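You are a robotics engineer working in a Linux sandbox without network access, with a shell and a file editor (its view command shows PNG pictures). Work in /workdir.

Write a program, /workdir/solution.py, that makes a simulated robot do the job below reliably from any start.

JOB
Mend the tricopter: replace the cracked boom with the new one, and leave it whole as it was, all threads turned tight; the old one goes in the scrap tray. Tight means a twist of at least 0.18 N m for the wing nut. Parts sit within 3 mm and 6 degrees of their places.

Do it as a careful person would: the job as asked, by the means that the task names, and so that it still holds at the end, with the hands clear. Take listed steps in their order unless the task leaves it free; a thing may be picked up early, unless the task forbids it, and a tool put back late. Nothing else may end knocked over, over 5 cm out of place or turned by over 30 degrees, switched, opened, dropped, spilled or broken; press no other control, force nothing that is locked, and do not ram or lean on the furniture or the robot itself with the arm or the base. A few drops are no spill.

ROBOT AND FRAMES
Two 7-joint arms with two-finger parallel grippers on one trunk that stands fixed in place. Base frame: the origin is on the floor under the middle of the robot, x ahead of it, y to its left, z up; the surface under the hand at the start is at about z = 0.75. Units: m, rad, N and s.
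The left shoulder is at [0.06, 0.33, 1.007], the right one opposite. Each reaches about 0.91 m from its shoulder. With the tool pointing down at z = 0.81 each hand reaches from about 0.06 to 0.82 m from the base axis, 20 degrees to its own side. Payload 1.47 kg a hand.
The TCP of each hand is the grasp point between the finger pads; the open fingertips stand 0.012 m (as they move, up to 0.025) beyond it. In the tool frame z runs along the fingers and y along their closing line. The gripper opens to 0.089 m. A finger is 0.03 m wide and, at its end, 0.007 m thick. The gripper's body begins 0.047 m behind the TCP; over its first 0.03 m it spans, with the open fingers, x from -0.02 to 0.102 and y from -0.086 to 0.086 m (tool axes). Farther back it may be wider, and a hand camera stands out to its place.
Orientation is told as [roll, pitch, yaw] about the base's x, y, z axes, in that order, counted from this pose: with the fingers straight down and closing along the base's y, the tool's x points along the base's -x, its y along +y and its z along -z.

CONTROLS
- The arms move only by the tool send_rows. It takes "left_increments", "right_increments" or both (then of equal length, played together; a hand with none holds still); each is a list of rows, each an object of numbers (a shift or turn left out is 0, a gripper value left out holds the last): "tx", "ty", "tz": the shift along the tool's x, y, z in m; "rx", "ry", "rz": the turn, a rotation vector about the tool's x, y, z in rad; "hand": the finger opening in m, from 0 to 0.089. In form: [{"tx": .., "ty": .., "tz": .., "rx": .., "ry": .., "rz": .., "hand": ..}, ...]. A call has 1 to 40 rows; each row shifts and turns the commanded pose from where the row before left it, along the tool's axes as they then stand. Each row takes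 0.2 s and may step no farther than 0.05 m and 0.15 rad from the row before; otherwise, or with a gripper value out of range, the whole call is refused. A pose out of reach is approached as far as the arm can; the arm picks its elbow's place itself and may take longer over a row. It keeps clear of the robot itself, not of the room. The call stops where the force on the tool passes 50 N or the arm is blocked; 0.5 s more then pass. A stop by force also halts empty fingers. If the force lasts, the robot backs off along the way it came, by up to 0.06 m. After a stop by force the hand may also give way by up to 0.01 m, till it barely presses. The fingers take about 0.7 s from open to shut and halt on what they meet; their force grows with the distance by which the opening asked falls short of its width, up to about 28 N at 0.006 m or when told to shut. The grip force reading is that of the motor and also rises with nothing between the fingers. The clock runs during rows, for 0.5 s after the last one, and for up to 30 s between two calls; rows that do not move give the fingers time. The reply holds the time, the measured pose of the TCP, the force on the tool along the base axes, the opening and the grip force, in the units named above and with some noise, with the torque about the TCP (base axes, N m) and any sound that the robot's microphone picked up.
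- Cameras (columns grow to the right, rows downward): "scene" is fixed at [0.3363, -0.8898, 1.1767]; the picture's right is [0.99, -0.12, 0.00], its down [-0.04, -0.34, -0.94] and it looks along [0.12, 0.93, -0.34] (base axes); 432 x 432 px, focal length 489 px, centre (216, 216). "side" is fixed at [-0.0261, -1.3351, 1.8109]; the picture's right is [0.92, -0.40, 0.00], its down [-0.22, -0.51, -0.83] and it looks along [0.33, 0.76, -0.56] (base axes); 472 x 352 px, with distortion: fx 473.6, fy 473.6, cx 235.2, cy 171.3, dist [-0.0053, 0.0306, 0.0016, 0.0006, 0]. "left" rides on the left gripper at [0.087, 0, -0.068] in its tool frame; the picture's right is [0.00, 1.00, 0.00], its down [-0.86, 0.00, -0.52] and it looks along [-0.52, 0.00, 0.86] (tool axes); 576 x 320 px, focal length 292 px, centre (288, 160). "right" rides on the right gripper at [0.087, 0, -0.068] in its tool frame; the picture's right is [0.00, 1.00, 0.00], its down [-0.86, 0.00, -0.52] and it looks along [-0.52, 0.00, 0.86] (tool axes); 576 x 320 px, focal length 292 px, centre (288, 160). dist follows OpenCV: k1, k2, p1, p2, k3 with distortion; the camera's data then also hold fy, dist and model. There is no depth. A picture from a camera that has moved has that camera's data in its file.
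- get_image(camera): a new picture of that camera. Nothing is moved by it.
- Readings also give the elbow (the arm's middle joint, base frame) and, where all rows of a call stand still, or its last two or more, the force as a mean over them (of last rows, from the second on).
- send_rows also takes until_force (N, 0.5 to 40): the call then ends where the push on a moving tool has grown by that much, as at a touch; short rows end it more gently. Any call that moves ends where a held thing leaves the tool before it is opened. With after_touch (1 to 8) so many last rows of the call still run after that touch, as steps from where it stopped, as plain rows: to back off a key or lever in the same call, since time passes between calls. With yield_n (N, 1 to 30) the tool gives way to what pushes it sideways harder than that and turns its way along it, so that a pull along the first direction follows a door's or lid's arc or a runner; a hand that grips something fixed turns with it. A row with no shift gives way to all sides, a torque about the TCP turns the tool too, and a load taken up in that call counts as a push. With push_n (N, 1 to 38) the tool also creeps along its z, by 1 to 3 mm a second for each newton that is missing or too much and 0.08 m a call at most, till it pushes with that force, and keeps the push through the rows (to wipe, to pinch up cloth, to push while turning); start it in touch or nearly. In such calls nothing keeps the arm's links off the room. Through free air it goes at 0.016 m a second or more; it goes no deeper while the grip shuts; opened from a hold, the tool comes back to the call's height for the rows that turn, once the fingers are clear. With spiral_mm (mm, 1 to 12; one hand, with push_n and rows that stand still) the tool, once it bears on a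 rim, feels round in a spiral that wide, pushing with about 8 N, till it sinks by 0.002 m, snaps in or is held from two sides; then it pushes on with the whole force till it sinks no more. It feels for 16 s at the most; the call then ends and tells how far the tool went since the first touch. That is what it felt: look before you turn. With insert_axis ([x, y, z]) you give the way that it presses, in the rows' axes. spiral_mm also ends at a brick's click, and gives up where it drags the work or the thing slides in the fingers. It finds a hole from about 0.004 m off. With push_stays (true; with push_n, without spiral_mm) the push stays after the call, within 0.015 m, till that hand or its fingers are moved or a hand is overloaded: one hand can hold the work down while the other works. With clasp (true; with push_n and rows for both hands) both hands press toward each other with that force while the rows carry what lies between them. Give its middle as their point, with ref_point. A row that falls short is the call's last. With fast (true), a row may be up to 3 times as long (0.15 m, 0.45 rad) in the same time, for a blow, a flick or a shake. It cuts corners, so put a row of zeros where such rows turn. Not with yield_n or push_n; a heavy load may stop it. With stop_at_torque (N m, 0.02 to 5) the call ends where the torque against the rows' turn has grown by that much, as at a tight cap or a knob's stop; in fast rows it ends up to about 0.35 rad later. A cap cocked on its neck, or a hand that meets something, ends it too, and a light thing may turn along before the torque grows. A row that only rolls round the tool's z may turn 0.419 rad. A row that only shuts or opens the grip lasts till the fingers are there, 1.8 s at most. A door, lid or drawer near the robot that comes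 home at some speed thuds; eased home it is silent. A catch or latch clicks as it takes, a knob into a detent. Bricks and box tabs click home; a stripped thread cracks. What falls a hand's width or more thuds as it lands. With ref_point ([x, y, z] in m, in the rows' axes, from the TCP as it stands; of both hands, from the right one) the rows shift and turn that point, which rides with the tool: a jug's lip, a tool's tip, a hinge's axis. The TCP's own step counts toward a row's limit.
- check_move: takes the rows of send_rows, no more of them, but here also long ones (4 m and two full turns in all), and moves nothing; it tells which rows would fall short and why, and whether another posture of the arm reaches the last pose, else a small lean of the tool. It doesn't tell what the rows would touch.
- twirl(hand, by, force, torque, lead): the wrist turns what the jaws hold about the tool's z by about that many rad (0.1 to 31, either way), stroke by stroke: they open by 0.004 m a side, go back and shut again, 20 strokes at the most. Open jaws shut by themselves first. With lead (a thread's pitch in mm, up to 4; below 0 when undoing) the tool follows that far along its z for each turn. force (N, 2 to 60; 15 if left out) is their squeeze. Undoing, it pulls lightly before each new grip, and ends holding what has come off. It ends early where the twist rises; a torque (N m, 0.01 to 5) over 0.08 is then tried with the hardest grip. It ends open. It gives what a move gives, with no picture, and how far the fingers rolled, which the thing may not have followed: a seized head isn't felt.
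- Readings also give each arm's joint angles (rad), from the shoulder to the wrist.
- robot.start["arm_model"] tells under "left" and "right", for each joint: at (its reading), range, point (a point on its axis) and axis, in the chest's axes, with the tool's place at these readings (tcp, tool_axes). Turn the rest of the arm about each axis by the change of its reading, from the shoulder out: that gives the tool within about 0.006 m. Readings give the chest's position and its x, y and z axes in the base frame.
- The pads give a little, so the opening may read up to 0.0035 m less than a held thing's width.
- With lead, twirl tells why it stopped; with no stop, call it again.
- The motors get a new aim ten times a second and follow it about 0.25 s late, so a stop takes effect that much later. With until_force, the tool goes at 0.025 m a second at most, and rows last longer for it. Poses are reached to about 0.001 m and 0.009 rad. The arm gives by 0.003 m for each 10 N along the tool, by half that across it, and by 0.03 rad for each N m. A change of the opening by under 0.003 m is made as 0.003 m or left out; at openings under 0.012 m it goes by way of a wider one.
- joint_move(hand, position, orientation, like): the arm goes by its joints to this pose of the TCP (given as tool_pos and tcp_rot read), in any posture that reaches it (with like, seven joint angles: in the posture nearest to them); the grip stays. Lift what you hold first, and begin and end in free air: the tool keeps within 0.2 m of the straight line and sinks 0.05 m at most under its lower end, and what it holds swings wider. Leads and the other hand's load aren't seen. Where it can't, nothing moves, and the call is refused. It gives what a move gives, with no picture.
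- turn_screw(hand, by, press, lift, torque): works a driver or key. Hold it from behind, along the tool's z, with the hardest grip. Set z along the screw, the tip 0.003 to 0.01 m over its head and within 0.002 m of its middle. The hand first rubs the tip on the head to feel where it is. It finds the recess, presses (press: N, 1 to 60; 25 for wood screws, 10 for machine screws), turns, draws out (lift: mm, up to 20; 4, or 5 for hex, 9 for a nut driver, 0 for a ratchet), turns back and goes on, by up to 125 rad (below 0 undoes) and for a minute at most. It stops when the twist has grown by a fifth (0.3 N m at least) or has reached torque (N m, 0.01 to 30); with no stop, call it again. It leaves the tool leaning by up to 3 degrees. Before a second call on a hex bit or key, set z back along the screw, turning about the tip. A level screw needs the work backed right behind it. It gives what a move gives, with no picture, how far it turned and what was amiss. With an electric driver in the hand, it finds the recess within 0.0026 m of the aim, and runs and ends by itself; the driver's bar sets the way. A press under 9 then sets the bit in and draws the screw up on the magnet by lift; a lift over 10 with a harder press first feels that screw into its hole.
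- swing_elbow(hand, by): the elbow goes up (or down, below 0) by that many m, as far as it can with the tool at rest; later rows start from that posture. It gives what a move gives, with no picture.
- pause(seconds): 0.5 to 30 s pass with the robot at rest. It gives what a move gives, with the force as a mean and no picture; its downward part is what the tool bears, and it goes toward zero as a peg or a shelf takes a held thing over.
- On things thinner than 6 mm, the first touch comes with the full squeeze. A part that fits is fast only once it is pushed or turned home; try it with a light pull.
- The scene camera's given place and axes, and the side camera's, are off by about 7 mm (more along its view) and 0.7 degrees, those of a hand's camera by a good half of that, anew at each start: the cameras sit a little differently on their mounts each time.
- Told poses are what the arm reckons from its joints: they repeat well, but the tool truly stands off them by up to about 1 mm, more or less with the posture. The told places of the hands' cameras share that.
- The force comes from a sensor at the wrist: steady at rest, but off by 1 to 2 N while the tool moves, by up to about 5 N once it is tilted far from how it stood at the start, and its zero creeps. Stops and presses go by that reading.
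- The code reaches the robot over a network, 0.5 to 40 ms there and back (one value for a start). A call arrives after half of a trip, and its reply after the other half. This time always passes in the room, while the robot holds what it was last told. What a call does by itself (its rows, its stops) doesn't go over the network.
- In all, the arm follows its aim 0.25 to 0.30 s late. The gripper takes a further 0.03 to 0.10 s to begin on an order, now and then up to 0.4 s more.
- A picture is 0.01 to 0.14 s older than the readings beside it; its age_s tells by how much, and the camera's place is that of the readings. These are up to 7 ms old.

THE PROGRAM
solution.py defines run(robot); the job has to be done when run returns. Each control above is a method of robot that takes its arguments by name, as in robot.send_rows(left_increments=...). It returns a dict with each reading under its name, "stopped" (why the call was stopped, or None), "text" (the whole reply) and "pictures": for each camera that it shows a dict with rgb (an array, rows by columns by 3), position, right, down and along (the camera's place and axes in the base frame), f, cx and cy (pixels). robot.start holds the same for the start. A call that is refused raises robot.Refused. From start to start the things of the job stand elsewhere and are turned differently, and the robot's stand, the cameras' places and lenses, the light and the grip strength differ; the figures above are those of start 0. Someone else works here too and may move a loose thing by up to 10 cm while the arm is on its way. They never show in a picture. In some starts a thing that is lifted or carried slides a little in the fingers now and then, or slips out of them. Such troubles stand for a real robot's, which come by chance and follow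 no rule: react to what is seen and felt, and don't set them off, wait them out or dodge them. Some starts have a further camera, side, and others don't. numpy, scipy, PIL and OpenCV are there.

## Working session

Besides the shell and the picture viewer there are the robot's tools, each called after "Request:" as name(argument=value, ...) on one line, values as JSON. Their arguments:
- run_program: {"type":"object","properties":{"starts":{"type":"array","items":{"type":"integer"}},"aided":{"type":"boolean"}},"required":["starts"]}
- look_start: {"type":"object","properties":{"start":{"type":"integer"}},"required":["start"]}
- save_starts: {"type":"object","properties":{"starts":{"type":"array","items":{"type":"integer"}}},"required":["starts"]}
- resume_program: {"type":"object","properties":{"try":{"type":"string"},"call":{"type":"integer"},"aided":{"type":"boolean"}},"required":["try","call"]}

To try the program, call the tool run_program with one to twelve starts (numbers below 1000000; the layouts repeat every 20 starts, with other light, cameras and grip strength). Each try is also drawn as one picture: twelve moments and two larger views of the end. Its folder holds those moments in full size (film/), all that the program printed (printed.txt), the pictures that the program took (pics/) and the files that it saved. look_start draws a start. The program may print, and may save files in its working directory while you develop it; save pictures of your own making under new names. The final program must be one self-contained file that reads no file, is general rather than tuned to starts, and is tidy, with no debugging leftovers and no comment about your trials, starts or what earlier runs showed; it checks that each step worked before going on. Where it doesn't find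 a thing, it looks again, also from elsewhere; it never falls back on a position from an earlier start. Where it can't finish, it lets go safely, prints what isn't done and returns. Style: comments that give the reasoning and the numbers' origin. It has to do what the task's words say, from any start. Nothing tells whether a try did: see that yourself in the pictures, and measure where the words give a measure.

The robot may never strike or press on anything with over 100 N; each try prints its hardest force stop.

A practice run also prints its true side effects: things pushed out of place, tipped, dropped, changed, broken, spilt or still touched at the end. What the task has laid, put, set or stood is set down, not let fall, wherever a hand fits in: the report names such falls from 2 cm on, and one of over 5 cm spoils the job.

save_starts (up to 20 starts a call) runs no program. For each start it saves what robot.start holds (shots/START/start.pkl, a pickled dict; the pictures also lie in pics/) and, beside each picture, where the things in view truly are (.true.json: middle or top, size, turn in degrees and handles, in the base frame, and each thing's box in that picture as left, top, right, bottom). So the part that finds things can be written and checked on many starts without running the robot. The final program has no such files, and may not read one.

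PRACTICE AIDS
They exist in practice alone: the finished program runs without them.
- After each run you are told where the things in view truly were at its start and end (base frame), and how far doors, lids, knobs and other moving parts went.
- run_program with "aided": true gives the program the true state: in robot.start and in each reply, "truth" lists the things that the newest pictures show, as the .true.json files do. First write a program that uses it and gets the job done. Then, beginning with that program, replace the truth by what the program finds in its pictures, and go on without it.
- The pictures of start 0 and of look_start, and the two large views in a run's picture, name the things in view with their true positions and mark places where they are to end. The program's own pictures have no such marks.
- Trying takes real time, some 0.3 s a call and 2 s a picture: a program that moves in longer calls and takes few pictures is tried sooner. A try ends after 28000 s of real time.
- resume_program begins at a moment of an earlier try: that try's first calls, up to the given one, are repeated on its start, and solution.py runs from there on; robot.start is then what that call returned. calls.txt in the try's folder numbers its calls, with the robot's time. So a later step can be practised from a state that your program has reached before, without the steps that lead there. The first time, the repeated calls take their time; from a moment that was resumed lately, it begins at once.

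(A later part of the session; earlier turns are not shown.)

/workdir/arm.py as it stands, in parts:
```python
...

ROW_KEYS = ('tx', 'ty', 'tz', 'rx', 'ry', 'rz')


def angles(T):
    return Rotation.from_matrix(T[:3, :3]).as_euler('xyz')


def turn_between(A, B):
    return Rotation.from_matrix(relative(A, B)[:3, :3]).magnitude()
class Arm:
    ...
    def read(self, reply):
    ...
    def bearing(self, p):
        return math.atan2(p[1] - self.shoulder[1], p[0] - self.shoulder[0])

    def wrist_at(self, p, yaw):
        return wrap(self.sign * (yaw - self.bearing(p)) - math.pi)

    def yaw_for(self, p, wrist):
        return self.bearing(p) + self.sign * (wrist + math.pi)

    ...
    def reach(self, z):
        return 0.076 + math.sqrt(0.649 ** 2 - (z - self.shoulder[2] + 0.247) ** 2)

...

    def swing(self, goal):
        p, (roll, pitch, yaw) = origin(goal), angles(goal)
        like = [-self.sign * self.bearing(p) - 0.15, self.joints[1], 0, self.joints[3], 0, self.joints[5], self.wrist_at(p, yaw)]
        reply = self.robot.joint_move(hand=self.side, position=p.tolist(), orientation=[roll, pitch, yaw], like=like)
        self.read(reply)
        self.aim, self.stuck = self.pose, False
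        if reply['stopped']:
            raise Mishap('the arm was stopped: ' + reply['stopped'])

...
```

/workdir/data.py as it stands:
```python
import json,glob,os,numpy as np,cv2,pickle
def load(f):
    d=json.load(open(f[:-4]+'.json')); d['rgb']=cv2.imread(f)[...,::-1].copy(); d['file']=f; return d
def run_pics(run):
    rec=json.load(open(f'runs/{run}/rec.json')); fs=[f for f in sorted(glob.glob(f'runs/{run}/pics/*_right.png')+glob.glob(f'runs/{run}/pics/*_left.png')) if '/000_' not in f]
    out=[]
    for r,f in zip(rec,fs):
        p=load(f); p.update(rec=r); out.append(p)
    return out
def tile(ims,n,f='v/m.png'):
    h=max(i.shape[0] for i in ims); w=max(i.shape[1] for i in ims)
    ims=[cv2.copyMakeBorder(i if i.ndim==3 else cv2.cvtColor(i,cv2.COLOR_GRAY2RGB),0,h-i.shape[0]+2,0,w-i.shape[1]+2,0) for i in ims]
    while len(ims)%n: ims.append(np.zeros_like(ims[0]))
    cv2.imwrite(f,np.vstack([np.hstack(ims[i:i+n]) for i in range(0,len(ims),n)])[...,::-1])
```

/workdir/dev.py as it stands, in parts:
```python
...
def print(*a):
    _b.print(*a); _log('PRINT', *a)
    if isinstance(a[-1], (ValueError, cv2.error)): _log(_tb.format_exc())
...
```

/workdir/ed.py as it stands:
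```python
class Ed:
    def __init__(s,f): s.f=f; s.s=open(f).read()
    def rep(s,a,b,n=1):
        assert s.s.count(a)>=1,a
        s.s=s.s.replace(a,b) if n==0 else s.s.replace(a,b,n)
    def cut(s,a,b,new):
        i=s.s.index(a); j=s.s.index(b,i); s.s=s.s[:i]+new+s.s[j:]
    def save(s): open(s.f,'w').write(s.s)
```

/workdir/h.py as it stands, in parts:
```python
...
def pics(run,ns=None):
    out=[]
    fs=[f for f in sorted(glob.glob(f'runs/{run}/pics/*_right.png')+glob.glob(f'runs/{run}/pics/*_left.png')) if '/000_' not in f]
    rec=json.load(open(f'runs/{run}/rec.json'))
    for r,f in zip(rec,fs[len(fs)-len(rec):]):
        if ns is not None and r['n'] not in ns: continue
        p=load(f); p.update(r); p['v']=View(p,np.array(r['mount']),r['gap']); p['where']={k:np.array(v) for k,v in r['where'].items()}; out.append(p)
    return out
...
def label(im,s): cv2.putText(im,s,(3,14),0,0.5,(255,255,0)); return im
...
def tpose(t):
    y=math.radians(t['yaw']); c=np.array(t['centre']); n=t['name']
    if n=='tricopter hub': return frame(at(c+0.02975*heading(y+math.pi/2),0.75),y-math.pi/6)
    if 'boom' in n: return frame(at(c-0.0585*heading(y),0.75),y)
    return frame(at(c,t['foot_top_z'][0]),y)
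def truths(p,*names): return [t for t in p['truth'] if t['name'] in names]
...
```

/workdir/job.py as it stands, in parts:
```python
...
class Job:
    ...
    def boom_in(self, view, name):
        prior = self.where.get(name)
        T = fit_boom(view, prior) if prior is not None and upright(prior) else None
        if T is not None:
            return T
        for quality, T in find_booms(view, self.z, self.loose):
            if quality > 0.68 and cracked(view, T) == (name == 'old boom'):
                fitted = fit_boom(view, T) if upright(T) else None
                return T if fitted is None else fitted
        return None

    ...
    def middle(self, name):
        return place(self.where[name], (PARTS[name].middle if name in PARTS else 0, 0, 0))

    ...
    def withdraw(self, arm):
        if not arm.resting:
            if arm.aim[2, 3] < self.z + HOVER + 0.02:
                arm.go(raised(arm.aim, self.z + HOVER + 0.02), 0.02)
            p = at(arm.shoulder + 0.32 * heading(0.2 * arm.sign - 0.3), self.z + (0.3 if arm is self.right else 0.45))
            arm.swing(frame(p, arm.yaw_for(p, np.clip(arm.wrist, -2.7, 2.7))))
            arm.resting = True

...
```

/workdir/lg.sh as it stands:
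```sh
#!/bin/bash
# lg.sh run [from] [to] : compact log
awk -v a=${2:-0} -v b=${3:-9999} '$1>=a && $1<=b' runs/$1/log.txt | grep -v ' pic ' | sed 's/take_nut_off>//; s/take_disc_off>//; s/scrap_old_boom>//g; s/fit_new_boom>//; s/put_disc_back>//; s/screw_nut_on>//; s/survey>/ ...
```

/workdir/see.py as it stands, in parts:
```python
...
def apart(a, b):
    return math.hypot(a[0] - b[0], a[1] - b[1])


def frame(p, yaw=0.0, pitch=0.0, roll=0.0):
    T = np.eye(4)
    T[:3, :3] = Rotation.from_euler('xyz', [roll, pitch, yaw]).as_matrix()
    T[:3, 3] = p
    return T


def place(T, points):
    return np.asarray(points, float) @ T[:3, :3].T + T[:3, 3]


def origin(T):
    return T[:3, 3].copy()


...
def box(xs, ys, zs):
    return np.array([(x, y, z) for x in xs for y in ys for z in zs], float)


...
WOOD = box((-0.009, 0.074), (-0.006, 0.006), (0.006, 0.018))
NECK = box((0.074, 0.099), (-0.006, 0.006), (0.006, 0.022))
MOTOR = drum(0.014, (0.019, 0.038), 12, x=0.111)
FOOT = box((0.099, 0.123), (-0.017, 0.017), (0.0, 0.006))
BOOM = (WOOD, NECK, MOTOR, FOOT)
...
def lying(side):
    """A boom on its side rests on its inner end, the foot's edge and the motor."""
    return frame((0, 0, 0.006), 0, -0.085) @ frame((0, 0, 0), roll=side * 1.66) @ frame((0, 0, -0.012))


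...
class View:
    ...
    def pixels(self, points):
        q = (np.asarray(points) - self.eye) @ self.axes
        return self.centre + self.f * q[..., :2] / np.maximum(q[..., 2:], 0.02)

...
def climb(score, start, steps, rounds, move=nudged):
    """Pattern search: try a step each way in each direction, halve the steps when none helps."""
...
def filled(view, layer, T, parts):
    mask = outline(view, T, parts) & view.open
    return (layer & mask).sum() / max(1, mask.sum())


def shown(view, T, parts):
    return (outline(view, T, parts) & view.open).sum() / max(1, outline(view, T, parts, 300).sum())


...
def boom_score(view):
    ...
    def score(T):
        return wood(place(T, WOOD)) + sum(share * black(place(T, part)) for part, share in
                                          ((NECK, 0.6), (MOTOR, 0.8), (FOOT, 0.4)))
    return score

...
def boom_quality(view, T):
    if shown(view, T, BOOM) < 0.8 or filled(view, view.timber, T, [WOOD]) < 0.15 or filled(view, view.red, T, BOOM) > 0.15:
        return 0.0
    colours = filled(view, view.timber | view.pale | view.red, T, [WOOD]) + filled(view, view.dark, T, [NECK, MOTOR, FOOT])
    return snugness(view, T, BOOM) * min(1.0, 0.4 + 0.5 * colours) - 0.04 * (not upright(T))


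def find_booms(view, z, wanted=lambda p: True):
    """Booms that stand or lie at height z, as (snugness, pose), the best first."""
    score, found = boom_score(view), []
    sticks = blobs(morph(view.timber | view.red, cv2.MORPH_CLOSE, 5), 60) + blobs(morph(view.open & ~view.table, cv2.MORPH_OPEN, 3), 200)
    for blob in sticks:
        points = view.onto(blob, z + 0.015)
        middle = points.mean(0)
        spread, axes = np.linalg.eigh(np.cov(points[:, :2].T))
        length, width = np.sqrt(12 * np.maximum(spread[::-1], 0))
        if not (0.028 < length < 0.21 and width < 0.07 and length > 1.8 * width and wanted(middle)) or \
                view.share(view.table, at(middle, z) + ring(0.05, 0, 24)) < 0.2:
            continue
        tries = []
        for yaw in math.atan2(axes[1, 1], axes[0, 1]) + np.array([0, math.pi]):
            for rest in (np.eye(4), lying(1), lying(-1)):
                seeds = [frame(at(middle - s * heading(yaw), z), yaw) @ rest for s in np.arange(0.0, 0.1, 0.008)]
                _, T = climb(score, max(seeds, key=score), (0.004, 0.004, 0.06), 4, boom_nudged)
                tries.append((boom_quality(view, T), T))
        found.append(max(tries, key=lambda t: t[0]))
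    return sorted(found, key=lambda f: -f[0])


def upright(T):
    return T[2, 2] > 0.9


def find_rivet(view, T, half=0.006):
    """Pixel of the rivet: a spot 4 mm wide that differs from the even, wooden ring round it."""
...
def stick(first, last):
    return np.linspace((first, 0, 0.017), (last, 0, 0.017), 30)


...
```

```bash
cd /workdir && cat > e4.py <<'EOF'
from ed import Ed
e=Ed('arm.py')
e.cut("    def swing(self, goal):","        reply = self.robot.joint_move","""    def swing(self, goal, lean=0.0):
        p, (roll, pitch, yaw) = origin(goal), angles(goal)
        out, up = apart(p, self.shoulder) - WRIST_OUT, p[2] + WRIST_UP - self.shoulder[2]
        span = math.hypot(out, up)
        shoulder = math.atan2(out, up) - corner(UPPER_ARM, span, FOREARM) - 0.177
        elbow = 3.54 - corner(UPPER_ARM, FOREARM, span)
        like = [-self.sign * self.bearing(p) - lean, shoulder, lean, elbow, 0, math.pi - shoulder - elbow, self.wrist_at(p, yaw)]
""")
e.rep("return 0.076 + math.sqrt(0.649 ** 2 - (z - self.shoulder[2] + 0.247) ** 2)","return WRIST_OUT + math.sqrt((UPPER_ARM + FOREARM) ** 2 - (z + WRIST_UP - self.shoulder[2]) ** 2)")
e.rep("""'rx', 'ry', 'rz')
""","""'rx', 'ry', 'rz')
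UPPER_ARM, FOREARM = 0.298, 0.351
WRIST_OUT, WRIST_UP = 0.076, 0.247


def corner(a, b, opposite):
    return math.acos(np.clip((a * a + b * b - opposite * opposite) / (2 * a * b), -1, 1))
""")
e.save()
e=Ed('job.py')
e.rep("arm.swing(frame(p, arm.yaw_for(p, np.clip(arm.wrist, -2.7, 2.7))))","arm.swing(frame(p, arm.yaw_for(p, np.clip(arm.wrist, -2.4, 2.4))), 0.35)")
e.save()
EOF
python3 e4.py; cat > a22.py <<'EOF'
exec(open('h.py').read())
def crop(p,c,s=110,k=2):
    v=p['v']; u=v.pixels(c); M=np.float32([[k,0,k*(s-u[0])],[0,k,k*(s-u[1])]])
    return M
ims=[]
for run,ns in (('034_start4',(156,158,161)),('034_start6',None),('034_start5',None),('034_start0',None)):
    P=pics(run); n0=int([l for l in open(f'runs/{run}/log.txt') if 'INJECTED' in l][0].split()[0])
    P=[p for p in P if p['n']>n0]
    P=[p for p in P if p['n'] in ns] if ns else P[:3] if run!='034_start5' else [p for p in P if p['n']>173][:3]
    for p in P:
        im=p['rgb'].copy()
        ims.append(label(im,f"{run} {p['n']}"))
tile(ims,3)
EOF
python3 a22.py; for s in 6 0; do n=$(grep INJECTED runs/034_start$s/log.txt | awk '{print $1}'); echo "--- $s"; W=150 ./lg.sh 034_start$s $n $((n+20)) | grep spy; done; W=150 ./lg.sh 034_start5 173 200 | grep spy
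```

```text
--- 6
127 205 spy old boom None truth [ 0.5331 -0.2555 0.761 ] tilt 96 z [0.736,0.786]
131 210 spy old boom (([ 0.5108,-0.2618, 0.7571]),105.7,(-0.09)) err [-22.3 -6.3] 0.7 tilt 96 z [0.736,0.786]
134 213 spy old boom (([ 0.5216,-0.2602, 0.75 ]),103.1,(1.0)) err [-11.5 -4.7] -1.9 tilt 96 z [0.736,0.786]
136 214 spy old boom (([ 0.5104,-0.2611, 0.7571]),105.5,(-0.09)) err [-22.8 -5.6] 0.5 tilt 96 z [0.736,0.786]
138 215 spy old boom (([ 0.5217,-0.2598, 0.75 ]),103.0,(1.0)) err [-11.4 -4.3] -2.0 tilt 96 z [0.736,0.786]
140 216 spy old boom (([ 0.5099,-0.2613, 0.7571]),105.0,(-0.09)) err [-23.2 -5.8] -0.0 tilt 96 z [0.736,0.786]
--- 0
151 224 spy old boom None truth [ 0.4446 -0.016 0.77 ] tilt 96 z [0.745,0.795]
155 228 spy old boom None truth [ 0.4446 -0.016 0.77 ] tilt 96 z [0.745,0.795]
158 232 spy old boom None truth [ 0.4446 -0.016 0.77 ] tilt 96 z [0.745,0.795]
161 236 spy old boom (([ 0.4594,-0.0482, 0.7499]),-179.8,(1.0)) err [ 14.8 -32.1] -20.8 tilt 96 z [0.745,0.795]
164 240 spy old boom None truth [ 0.4446 -0.016 0.77 ] tilt 96 z [0.745,0.795]
177 277 spy old boom None truth [0.509 0.4085 0.761 ] tilt 96 z [0.736,0.786]
180 281 spy old boom None truth [0.509 0.4085 0.761 ] tilt 96 z [0.736,0.786]
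183 285 spy old boom (([0.4964,0.4086,0.7503]),-87.6,(1.0)) err [-12.6 0.1] 1.4 tilt 96 z [0.736,0.786]
186 288 spy old boom (([0.4846,0.4079,0.7574]),-89.5,(-0.09)) err [-24.4 -0.6] -0.5 tilt 96 z [0.736,0.786]
188 289 spy old boom (([0.4962,0.4086,0.7503]),-87.4,(1.0)) err [-12.8 0.1] 1.6 tilt 96 z [0.736,0.786]
190 291 spy old boom (([0.4844,0.4071,0.7574]),-89.5,(-0.09)) err [-24.6 -1.4] -0.5 tilt 96 z [0.736,0.786]
192 292 spy old boom (([0.4965,0.4089,0.7503]),-87.5,(1.0)) err [-12.5 0.4] 1.5 tilt 96 z [0.736,0.786]
194 293 spy old boom (([0.4851,0.4074,0.7574]),-89.9,(-0.09)) err [-23.9 -1. ] -0.9 tilt 96 z [0.736,0.786]
196 295 spy old boom (([0.4965,0.4086,0.7503]),-87.8,(1.0)) err [-12.5 0.1] 1.2 tilt 96 z [0.736,0.786]
198 296 spy old boom (([0.4964,0.4089,0.7503]),-87.7,(1.0)) err [-12.6 0.4] 1.3 tilt 96 z [0.736,0.786]
```

View /workdir/v/m.png

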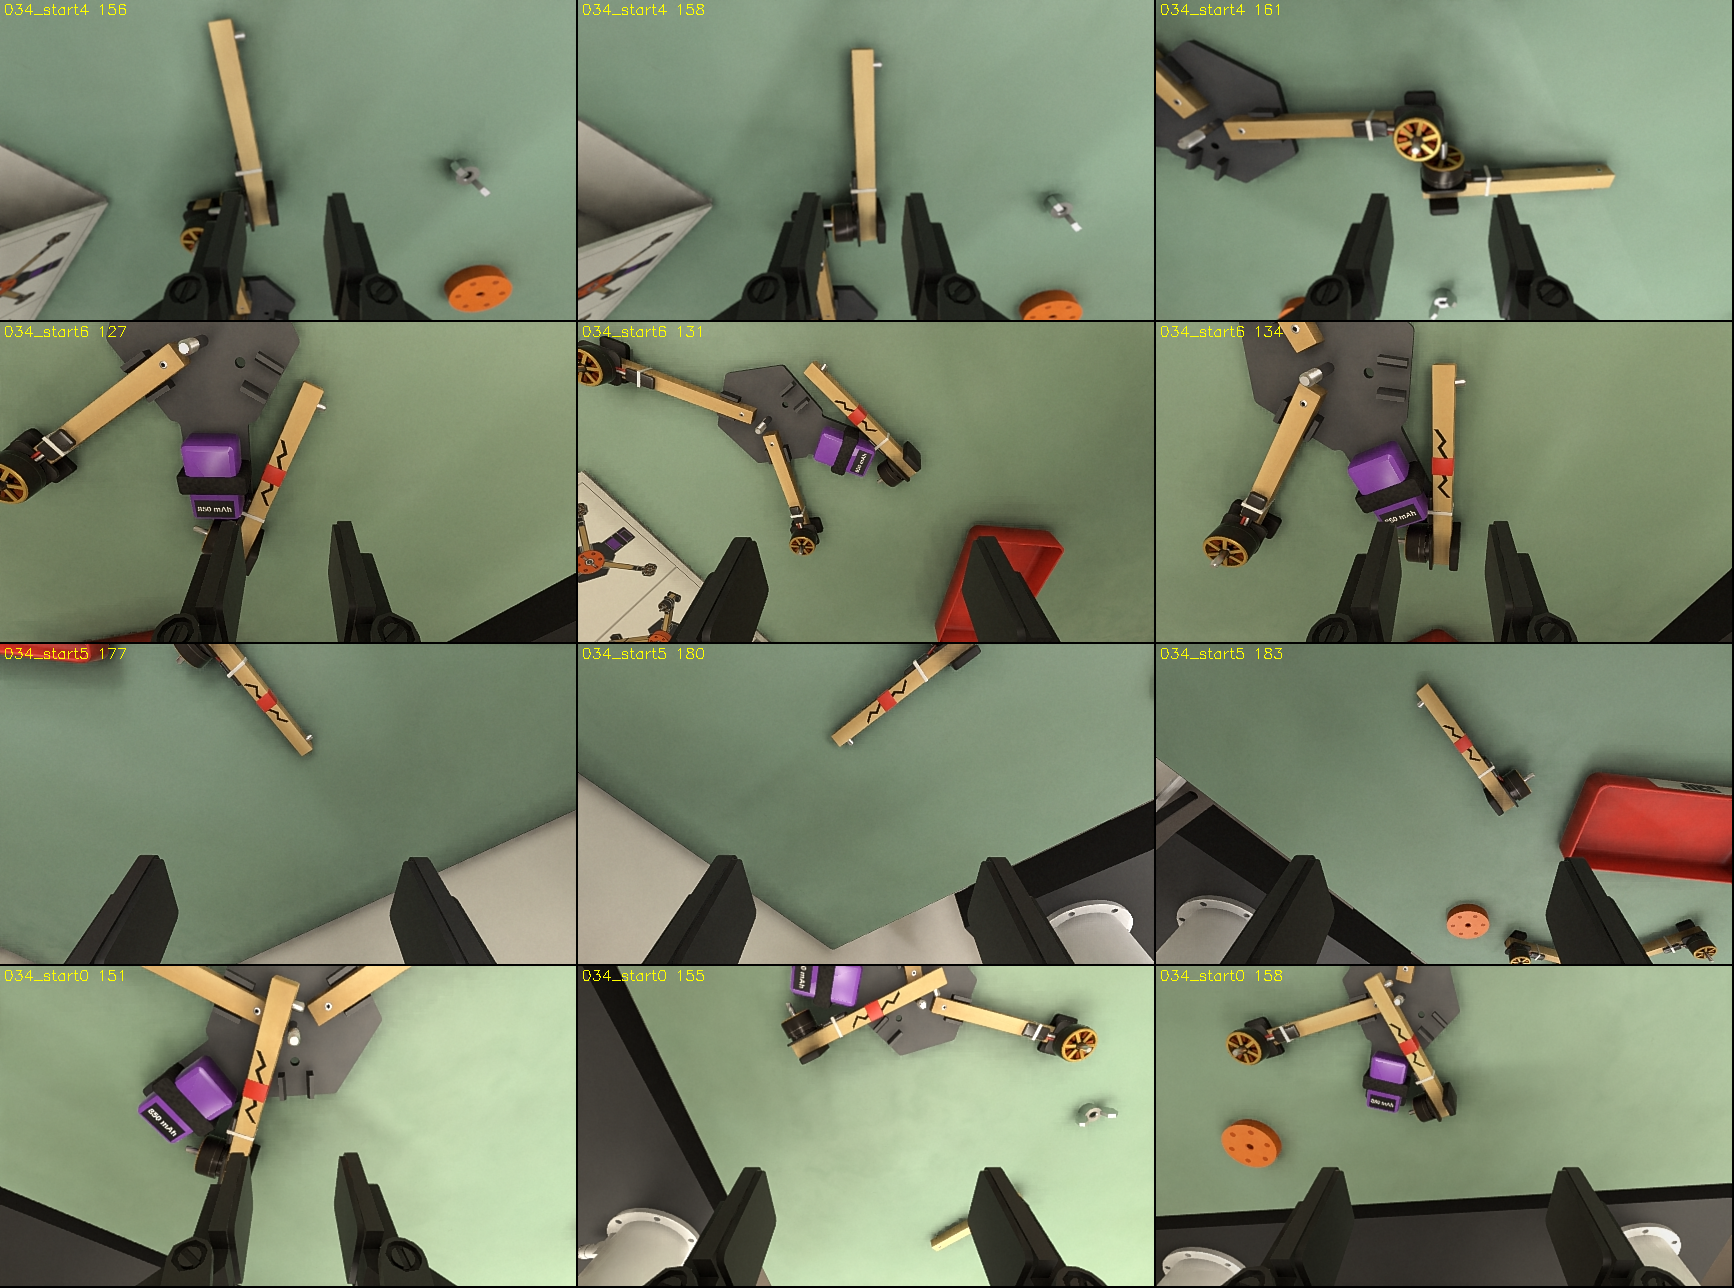

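```bash
cd /workdir && cat > e5.py <<'EOF'
from ed import Ed
e=Ed('see.py')
e.rep("NECK = box(","TAIL = box((0.074, 0.125), (-0.006, 0.006), (0.006, 0.018))\nNECK = box(")
e.rep("""        return wood(place(T, WOOD)) + sum(share * black(place(T, part)) for part, share in
                                          ((NECK, 0.6), (MOTOR, 0.8), (FOOT, 0.4)))
""","""        middle = 0.6 * black(place(T, NECK)) if upright(T) else 0.6 * wood(place(T, TAIL))
        return wood(place(T, WOOD)) + middle + 0.8 * black(place(T, MOTOR)) + 0.4 * black(place(T, FOOT))
""")
e.save()
EOF
cp see.py see_v4.py; python3 e5.py; cat > a23.py <<'EOF'
exec(open('h.py').read())
from multiprocessing import Pool
def hyp(view,G):
    score=boom_score(view); out=[]
    for rest in (np.eye(4),lying(1),lying(-1)):
        seeds=[G@frame((dx,dy,0))@rest for dx in (-0.006,0,0.006) for dy in (-0.016,-0.008,0,0.008,0.016)]
        s,T=climb(score,max(seeds,key=score),(0.004,0.004,0.06),4,boom_nudged)
        out.append((s,T))
    return out
def f(run):
    res=[]
    for p in pics(run):
        v=p['v']
        for t in truths(p,'boom','cracked boom'):
            hub=truths(p,'tricopter hub'); ly=t['tilt']>45
            if ly and abs(t['centre'][2]-0.761)>0.003: continue
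            if not ly and (abs(t['centre'][2]-0.774)>0.002 or not any(w in p['tag'] for w in ('fit_new_boom>fetch','park'))): continue
            G=tpose(t)
            if apart(origin(G),origin(p['where']['hub']))<0.035 or shown(v,G,BOOM)<0.8: continue
            H=hyp(v,G); T=H[0][1]; L=max(H[1:],key=lambda h:h[0])[1]
            rv=find_rivet(v,T,0.008) is not None
            tw=[filled(v,v.timber,X,[box((0.098,0.122),(-0.004,0.004),(0.008,0.016))]) for X in (T,L)]
            res.append(f"{'LY' if ly else 'up'} {run} {p['n']} d {np.linalg.norm(v.eye-origin(G)):.2f} rivet {int(rv)} q {boom_quality(v,T):.2f} {boom_quality(v,L)+0.04:.2f} s {H[0][0]/max(H[1][0],H[2][0]):.2f} tail {tw[1]:.2f}")
    return res
runs=[d[5:] for d in sorted(glob.glob('runs/034_*'))]
R=sum(Pool(8).map(f,runs),[])
L=[r for r in R if r[0]=='L']; U=[r for r in R if r[0]=='u']
print(len(L),len(U)); print('\n'.join(L[::max(1,len(L)//28)])); print('\n'.join(U[::max(1,len(U)//22)]))
print('false rivets',sum('rivet 1' in r for r in L),'missed',[r for r in U if 'rivet 0' in r])
EOF
nproc; time python3 a23.py
```

```text
2
55 19
LY 034_start10 484 d 0.29 rivet 0 q 0.77 0.85 s 0.89 tail 0.82
LY 034_start10 487 d 0.18 rivet 0 q 0.75 0.80 s 0.80 tail 1.00
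LY 034_start4 279 d 0.19 rivet 0 q 0.78 0.80 s 0.81 tail 1.00
LY 034_start4 281 d 0.19 rivet 0 q 0.75 0.82 s 0.79 tail 1.00
LY 034_start4 284 d 0.24 rivet 0 q 0.82 0.86 s 0.91 tail 0.45
LY 034_start4 287 d 0.19 rivet 0 q 0.73 0.81 s 0.79 tail 1.00
LY 034_start4 290 d 0.24 rivet 0 q 0.80 0.86 s 0.89 tail 0.40
LY 034_start5 183 d 0.26 rivet 0 q 0.79 0.79 s 0.86 tail 1.00
LY 034_start5 186 d 0.17 rivet 0 q 0.78 0.81 s 0.81 tail 1.00
LY 034_start5 188 d 0.17 rivet 0 q 0.78 0.83 s 0.83 tail 1.00
LY 034_start5 190 d 0.17 rivet 0 q 0.78 0.83 s 0.81 tail 1.00
LY 034_start5 192 d 0.17 rivet 0 q 0.79 0.81 s 0.83 tail 1.00
LY 034_start5 194 d 0.17 rivet 0 q 0.76 0.81 s 0.80 tail 1.00
LY 034_start5 196 d 0.17 rivet 0 q 0.80 0.82 s 0.84 tail 1.00
LY 034_start5 198 d 0.17 rivet 0 q 0.78 0.82 s 0.81 tail 1.00
LY 034_start5 208 d 0.17 rivet 0 q 0.75 0.82 s 0.80 tail 1.00
LY 034_start5 210 d 0.17 rivet 0 q 0.79 0.81 s 0.84 tail 1.00
LY 034_start5 212 d 0.17 rivet 0 q 0.77 0.81 s 0.81 tail 1.00
LY 034_start5 214 d 0.17 rivet 0 q 0.79 0.80 s 0.83 tail 1.00
LY 034_start5 216 d 0.17 rivet 0 q 0.77 0.81 s 0.81 tail 1.00
LY 034_start5 218 d 0.17 rivet 0 q 0.77 0.82 s 0.83 tail 1.00
LY 034_start5 220 d 0.17 rivet 0 q 0.78 0.82 s 0.81 tail 1.00
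LY 034_start5 222 d 0.17 rivet 0 q 0.78 0.81 s 0.83 tail 1.00
LY 034_start5 228 d 0.17 rivet 0 q 0.76 0.82 s 0.81 tail 1.00
LY 034_start5 230 d 0.17 rivet 0 q 0.77 0.82 s 0.83 tail 1.00
LY 034_start5 232 d 0.17 rivet 0 q 0.77 0.82 s 0.81 tail 1.00
LY 034_start5 234 d 0.17 rivet 0 q 0.78 0.81 s 0.83 tail 1.00
LY 034_start5 236 d 0.17 rivet 0 q 0.77 0.82 s 0.80 tail 1.00
LY 034_start5 238 d 0.17 rivet 0 q 0.79 0.81 s 0.83 tail 1.00
LY 034_start5 240 d 0.17 rivet 0 q 0.78 0.81 s 0.81 tail 1.00
LY 034_start5 242 d 0.17 rivet 0 q 0.78 0.82 s 0.83 tail 1.00
LY 034_start6 131 d 0.28 rivet 0 q 0.67 0.71 s 0.84 tail 0.82
LY 034_start6 134 d 0.18 rivet 0 q 0.70 0.74 s 0.80 tail 1.00
LY 034_start6 136 d 0.18 rivet 0 q 0.68 0.74 s 0.78 tail 1.00
LY 034_start6 138 d 0.18 rivet 0 q 0.71 0.74 s 0.81 tail 1.00
LY 034_start6 140 d 0.18 rivet 0 q 0.68 0.73 s 0.77 tail 1.00
LY 034_start6 142 d 0.18 rivet 0 q 0.71 0.74 s 0.81 tail 1.00
LY 034_start6 144 d 0.18 rivet 0 q 0.69 0.74 s 0.79 tail 1.00
LY 034_start6 146 d 0.18 rivet 0 q 0.70 0.73 s 0.80 tail 1.00
LY 034_start6 152 d 0.18 rivet 0 q 0.68 0.75 s 0.79 tail 1.00
LY 034_start6 154 d 0.18 rivet 0 q 0.71 0.73 s 0.81 tail 1.00
LY 034_start6 156 d 0.18 rivet 0 q 0.69 0.73 s 0.78 tail 1.00
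LY 034_start6 158 d 0.18 rivet 0 q 0.69 0.73 s 0.81 tail 1.00
LY 034_start6 160 d 0.18 rivet 0 q 0.68 0.75 s 0.78 tail 1.00
LY 034_start6 162 d 0.18 rivet 0 q 0.69 0.75 s 0.81 tail 1.00
LY 034_start6 164 d 0.18 rivet 0 q 0.68 0.74 s 0.78 tail 1.00
LY 034_start6 166 d 0.18 rivet 0 q 0.71 0.74 s 0.81 tail 1.00
LY 034_start6 172 d 0.18 rivet 0 q 0.69 0.75 s 0.79 tail 1.00
LY 034_start6 174 d 0.18 rivet 0 q 0.72 0.74 s 0.82 tail 1.00
LY 034_start6 176 d 0.18 rivet 0 q 0.69 0.74 s 0.79 tail 1.00
LY 034_start6 181 d 0.18 rivet 0 q 0.68 0.75 s 0.78 tail 1.00
LY 034_start6 183 d 0.18 rivet 0 q 0.71 0.75 s 0.80 tail 1.00
LY 034_start6 185 d 0.18 rivet 0 q 0.68 0.74 s 0.78 tail 1.00
LY 034_start6 187 d 0.18 rivet 0 q 0.71 0.73 s 0.81 tail 1.00
LY 034_start6 189 d 0.18 rivet 0 q 0.69 0.73 s 0.78 tail 1.00
up 034_start1 130 d 0.18 rivet 1 q 0.84 0.69 s 1.36 tail 0.35
up 034_start1 158 d 0.18 rivet 1 q 0.88 0.73 s 1.34 tail 0.31
up 034_start10 507 d 0.18 rivet 1 q 0.90 0.70 s 1.37 tail 0.31
up 034_start11 168 d 0.18 rivet 1 q 0.83 0.68 s 1.40 tail 0.29
up 034_start11 210 d 0.18 rivet 1 q 0.89 0.69 s 1.40 tail 0.29
up 034_start11 226 d 0.18 rivet 1 q 0.89 0.70 s 1.36 tail 0.33
up 034_start11 243 d 0.18 rivet 1 q 0.88 0.69 s 1.37 tail 0.32
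up 034_start2 157 d 0.17 rivet 1 q 0.89 0.72 s 1.37 tail 0.30
up 034_start2 170 d 0.17 rivet 1 q 0.88 0.73 s 1.39 tail 0.26
up 034_start2 172 d 0.17 rivet 1 q 0.90 0.71 s 1.37 tail 0.26
up 034_start3 140 d 0.18 rivet 1 q 0.88 0.69 s 1.41 tail 0.27
up 034_start3 176 d 0.18 rivet 1 q 0.89 0.71 s 1.37 tail 0.27
up 034_start4 142 d 0.19 rivet 1 q 0.89 0.73 s 1.31 tail 0.34
up 034_start7 148 d 0.18 rivet 1 q 0.87 0.70 s 1.35 tail 0.30
up 034_start7 174 d 0.18 rivet 1 q 0.88 0.72 s 1.34 tail 0.28
up 034_start8 173 d 0.17 rivet 1 q 0.87 0.73 s 1.38 tail 0.31
up 034_start8 202 d 0.17 rivet 1 q 0.89 0.71 s 1.40 tail 0.28
up 034_start9 151 d 0.18 rivet 1 q 0.88 0.70 s 1.36 tail 0.31
up 034_start9 179 d 0.18 rivet 1 q 0.88 0.74 s 1.37 tail 0.31
false rivets 0 missed []
real	0m13.626s
user	0m23.113s
sys	0m2.636s
```

```bash
cd /workdir && cat > e6.py <<'EOF'
from ed import Ed
e=Ed('see.py')
e.rep("""                _, T = climb(score, max(seeds, key=score), (0.004, 0.004, 0.06), 4, boom_nudged)
                tries.append((boom_quality(view, T), T))
        found.append(max(tries, key=lambda t: t[0]))
""","""                tries.append(climb(score, max(seeds, key=score), (0.004, 0.004, 0.06), 4, boom_nudged))
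        _, T = max(tries, key=lambda t: t[0])
        found.append((boom_quality(view, T), T))
""")
e.rep(" - 0.04 * (not upright(T))","")
e.save()
e=Ed('job.py')
e.rep("""                return T if fitted is None else fitted
""","""                if fitted is not None:
                    return fitted
                if min(apart(p, self.middle('hub')) for p in place(T, stick(-0.009, 0.125))) > 0.045:
                    return T
""")
e.save()
EOF
python3 e6.py; cat reg.py | sed -n '/boom/,$p' | head -30; python3 reg.py boom 2>&1 | tail -12; W=150 ./lg.sh 034_start10 128 200 | grep -E "rescue|spy" | head -40
```

```text
            if what=='rivet' and 'boom' in n and t['foot_top_z'][0]<0.752 and d<0.2 and v.share(v.open,place(T,ring(0.008,0.018,8)))>0.99 and not any(x['name']=='clamp disc' and apart(x['centre'],origin(T))<0.04 for x in p['truth']) and ('fetch' in p['tag'] or 'rivet' in p['tag'] or 'park' in p['tag']):
                f=fit_boom(v,jit(T,p['n'])); out.append((key,None if f is None else err(f,T)))
            if what=='boom' and n=='boom' and t['foot_top_z'][0]<0.752 and shown(v,T,BOOM)>0.95 and d<0.5 and 'hub' in p['where'] and apart(origin(T),origin(p['where']['hub']))>0.05:
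                f=[x for x in find_booms(v,0.75,lambda q:apart(q,origin(T))<0.13) if x[0]>0.68]; out.append((key+(round(d,2),),None if not f else err(f[0][1],T)*(0.2,0.2,0.2)))
    return out
if __name__=='__main__':
    runs=[d[5:] for d in sorted(glob.glob('runs/'+pat)) if os.path.exists(d+'/rec.json')]
    with mp.Pool(2) as P: R=sum(P.map(one,runs),[])
    E=np.array([e for _,e in R if e is not None])
    print(what,len(R),'missed',len(R)-len(E),'rms',np.sqrt(np.median(E**2,0)).round(2),'p99',np.percentile(abs(E),99,axis=0).round(1))
    sh=lambda k:' '.join(map(str,k)).replace('_start',':')
    print('missed:',[sh(k) for k,e in R if e is None][:30]); print('bad:',[(sh(k),e.round(1).tolist()) for k,e in R if e is not None and (abs(e)>(2.2,2.2,4 if what!='nut' else 8)).any()][:12])
boom 52 missed 2 rms [0.18 0.16 0.08] p99 [10.8  2.9 18. ]
missed: ['022:24 88 0.31', '022:24 91 0.3']
bad: [('022:24 90 0.3', [20.2, 3.7, -34.7])]
134 210 spy old boom None truth [0.6471 0.0606 0.785 ] tilt 97 z [0.742,0.827]
138 216 spy old boom None truth [0.6471 0.0606 0.785 ] tilt 97 z [0.742,0.827]
141 220 spy old boom None truth [0.6471 0.0606 0.785 ] tilt 97 z [0.742,0.827]
144 224 spy old boom None truth [0.6471 0.0606 0.785 ] tilt 97 z [0.742,0.827]
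147 228 spy old boom None truth [0.6471 0.0606 0.785 ] tilt 97 z [0.742,0.827]
148 233 r fetch>reach_for>sight>search>rescue 18 p [0.5628,0.0038,0.8551] y -2.62 q7 0.091 F [0.2,0.4,0.1] T 0.0 g 0.0295 
150 234 r fetch>reach_for>sight>search>rescue 1 p [0.5615,0.0037,0.8552] y -2.618 q7 0.096 F [-0.3,0.1,0.1] T 0.01 g 0.0295 
151 238 r fetch>reach_for>sight>search>rescue 16 p [0.562,0.0039,0.8037] y -2.618 q7 0.101 F [-0.2,0.5,0.9] T 0.01 g 0.0295 STOP stopped in row 13 (ri
152 239 r fetch>reach_for>sight>search>rescue 1 p [0.5624,0.0038,0.8048] y -2.62 q7 0.099 F [-0.32,-0.04,2.19] T 0.01 g 0.0205 
153 240 r fetch>reach_for>sight>search>rescue 4 p [0.5624,0.0038,0.8048] y -2.62 q7 0.099 F [-0.22,-0.29,2.79] T 0.0 g 0.0205 
154 241 r fetch>reach_for>sight>search>rescue 4 p [0.5619,0.0033,0.8092] y -2.618 q7 0.099 F [0.0,0.2,-0.4] T 0.01 g 0.0205 
155 243 r fetch>reach_for>sight>search>rescue 4 p [0.5619,0.0033,0.8091] y -2.618 q7 0.099 F [-0.06,0.3,-0.32] T 0.01 g 0.0205 
156 244 r fetch>reach_for>sight>search>rescue 4 p [0.562,0.0032,0.8045] y -2.618 q7 0.099 F [-1.1,-0.4,2.4] T 0.02 g 0.0205 
157 245 r fetch>reach_for>sight>search>rescue 1 p [0.5625,0.0032,0.8046] y -2.62 q7 0.099 F [0.15,-0.26,2.42] T 0.01 g 0.0299 
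157 245 rescue old boom True
161 251 spy old boom None truth [0.6447 0.0605 0.784 ] tilt 99 z [0.741,0.826]
164 255 spy old boom None truth [0.6447 0.0605 0.784 ] tilt 99 z [0.741,0.826]
167 260 spy old boom None truth [0.6447 0.0605 0.784 ] tilt 99 z [0.741,0.826]
170 265 spy old boom None truth [0.6447 0.0605 0.784 ] tilt 99 z [0.741,0.826]
171 270 r fetch>reach_for>sight>search>rescue 18 p [0.5606,0.0033,0.8539] y -2.62 q7 0.07 F [-0.2,0.2,0.5] T 0.01 g 0.0295 
173 271 r fetch>reach_for>sight>search>rescue 1 p [0.5608,0.0045,0.854] y -2.616 q7 0.077 F [-0.3,0.3,0.3] T 0.01 g 0.0295 
174 274 r fetch>reach_for>sight>search>rescue 16 p [0.5606,0.005,0.8032] y -2.616 q7 0.079 F [-0.3,0.3,1.0] T 0.02 g 0.0295 STOP stopped in row 13 (ri
175 275 r fetch>reach_for>sight>search>rescue 1 p [0.5607,0.004,0.8047] y -2.618 q7 0.079 F [0.25,0.17,2.1] T 0.01 g 0.0205 
176 276 r fetch>reach_for>sight>search>rescue 4 p [0.5607,0.004,0.8047] y -2.618 q7 0.079 F [0.5,0.04,2.88] T 0.01 g 0.0205 
177 278 r fetch>reach_for>sight>search>rescue 4 p [0.5607,0.0046,0.8088] y -2.616 q7 0.079 F [-0.1,0.4,-0.2] T 0.01 g 0.0205 
178 279 r fetch>reach_for>sight>search>rescue 4 p [0.5607,0.0045,0.8088] y -2.616 q7 0.079 F [-0.17,0.4,-0.26] T 0.01 g 0.0205 
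179 280 r fetch>reach_for>sight>search>rescue 4 p [0.5609,0.0046,0.8046] y -2.616 q7 0.077 F [-0.8,-0.3,2.6] T 0.04 g 0.0205 
180 282 r fetch>reach_for>sight>search>rescue 1 p [0.5605,0.0045,0.8034] y -2.616 q7 0.077 F [-0.14,-0.04,1.62] T 0.02 g 0.0292 
180 282 rescue old boom True
184 288 spy old boom None truth [0.6417 0.0653 0.784 ] tilt 99 z [0.741,0.826]
187 292 spy old boom None truth [0.6417 0.0653 0.784 ] tilt 99 z [0.741,0.826]
190 296 spy old boom None truth [0.6417 0.0653 0.784 ] tilt 99 z [0.741,0.826]
193 300 spy old boom None truth [0.6417 0.0653 0.784 ] tilt 99 z [0.741,0.826]
193 300 rescue old boom False
198 304 spy old boom None truth [0.6417 0.0653 0.784 ] tilt 99 z [0.741,0.826]
```

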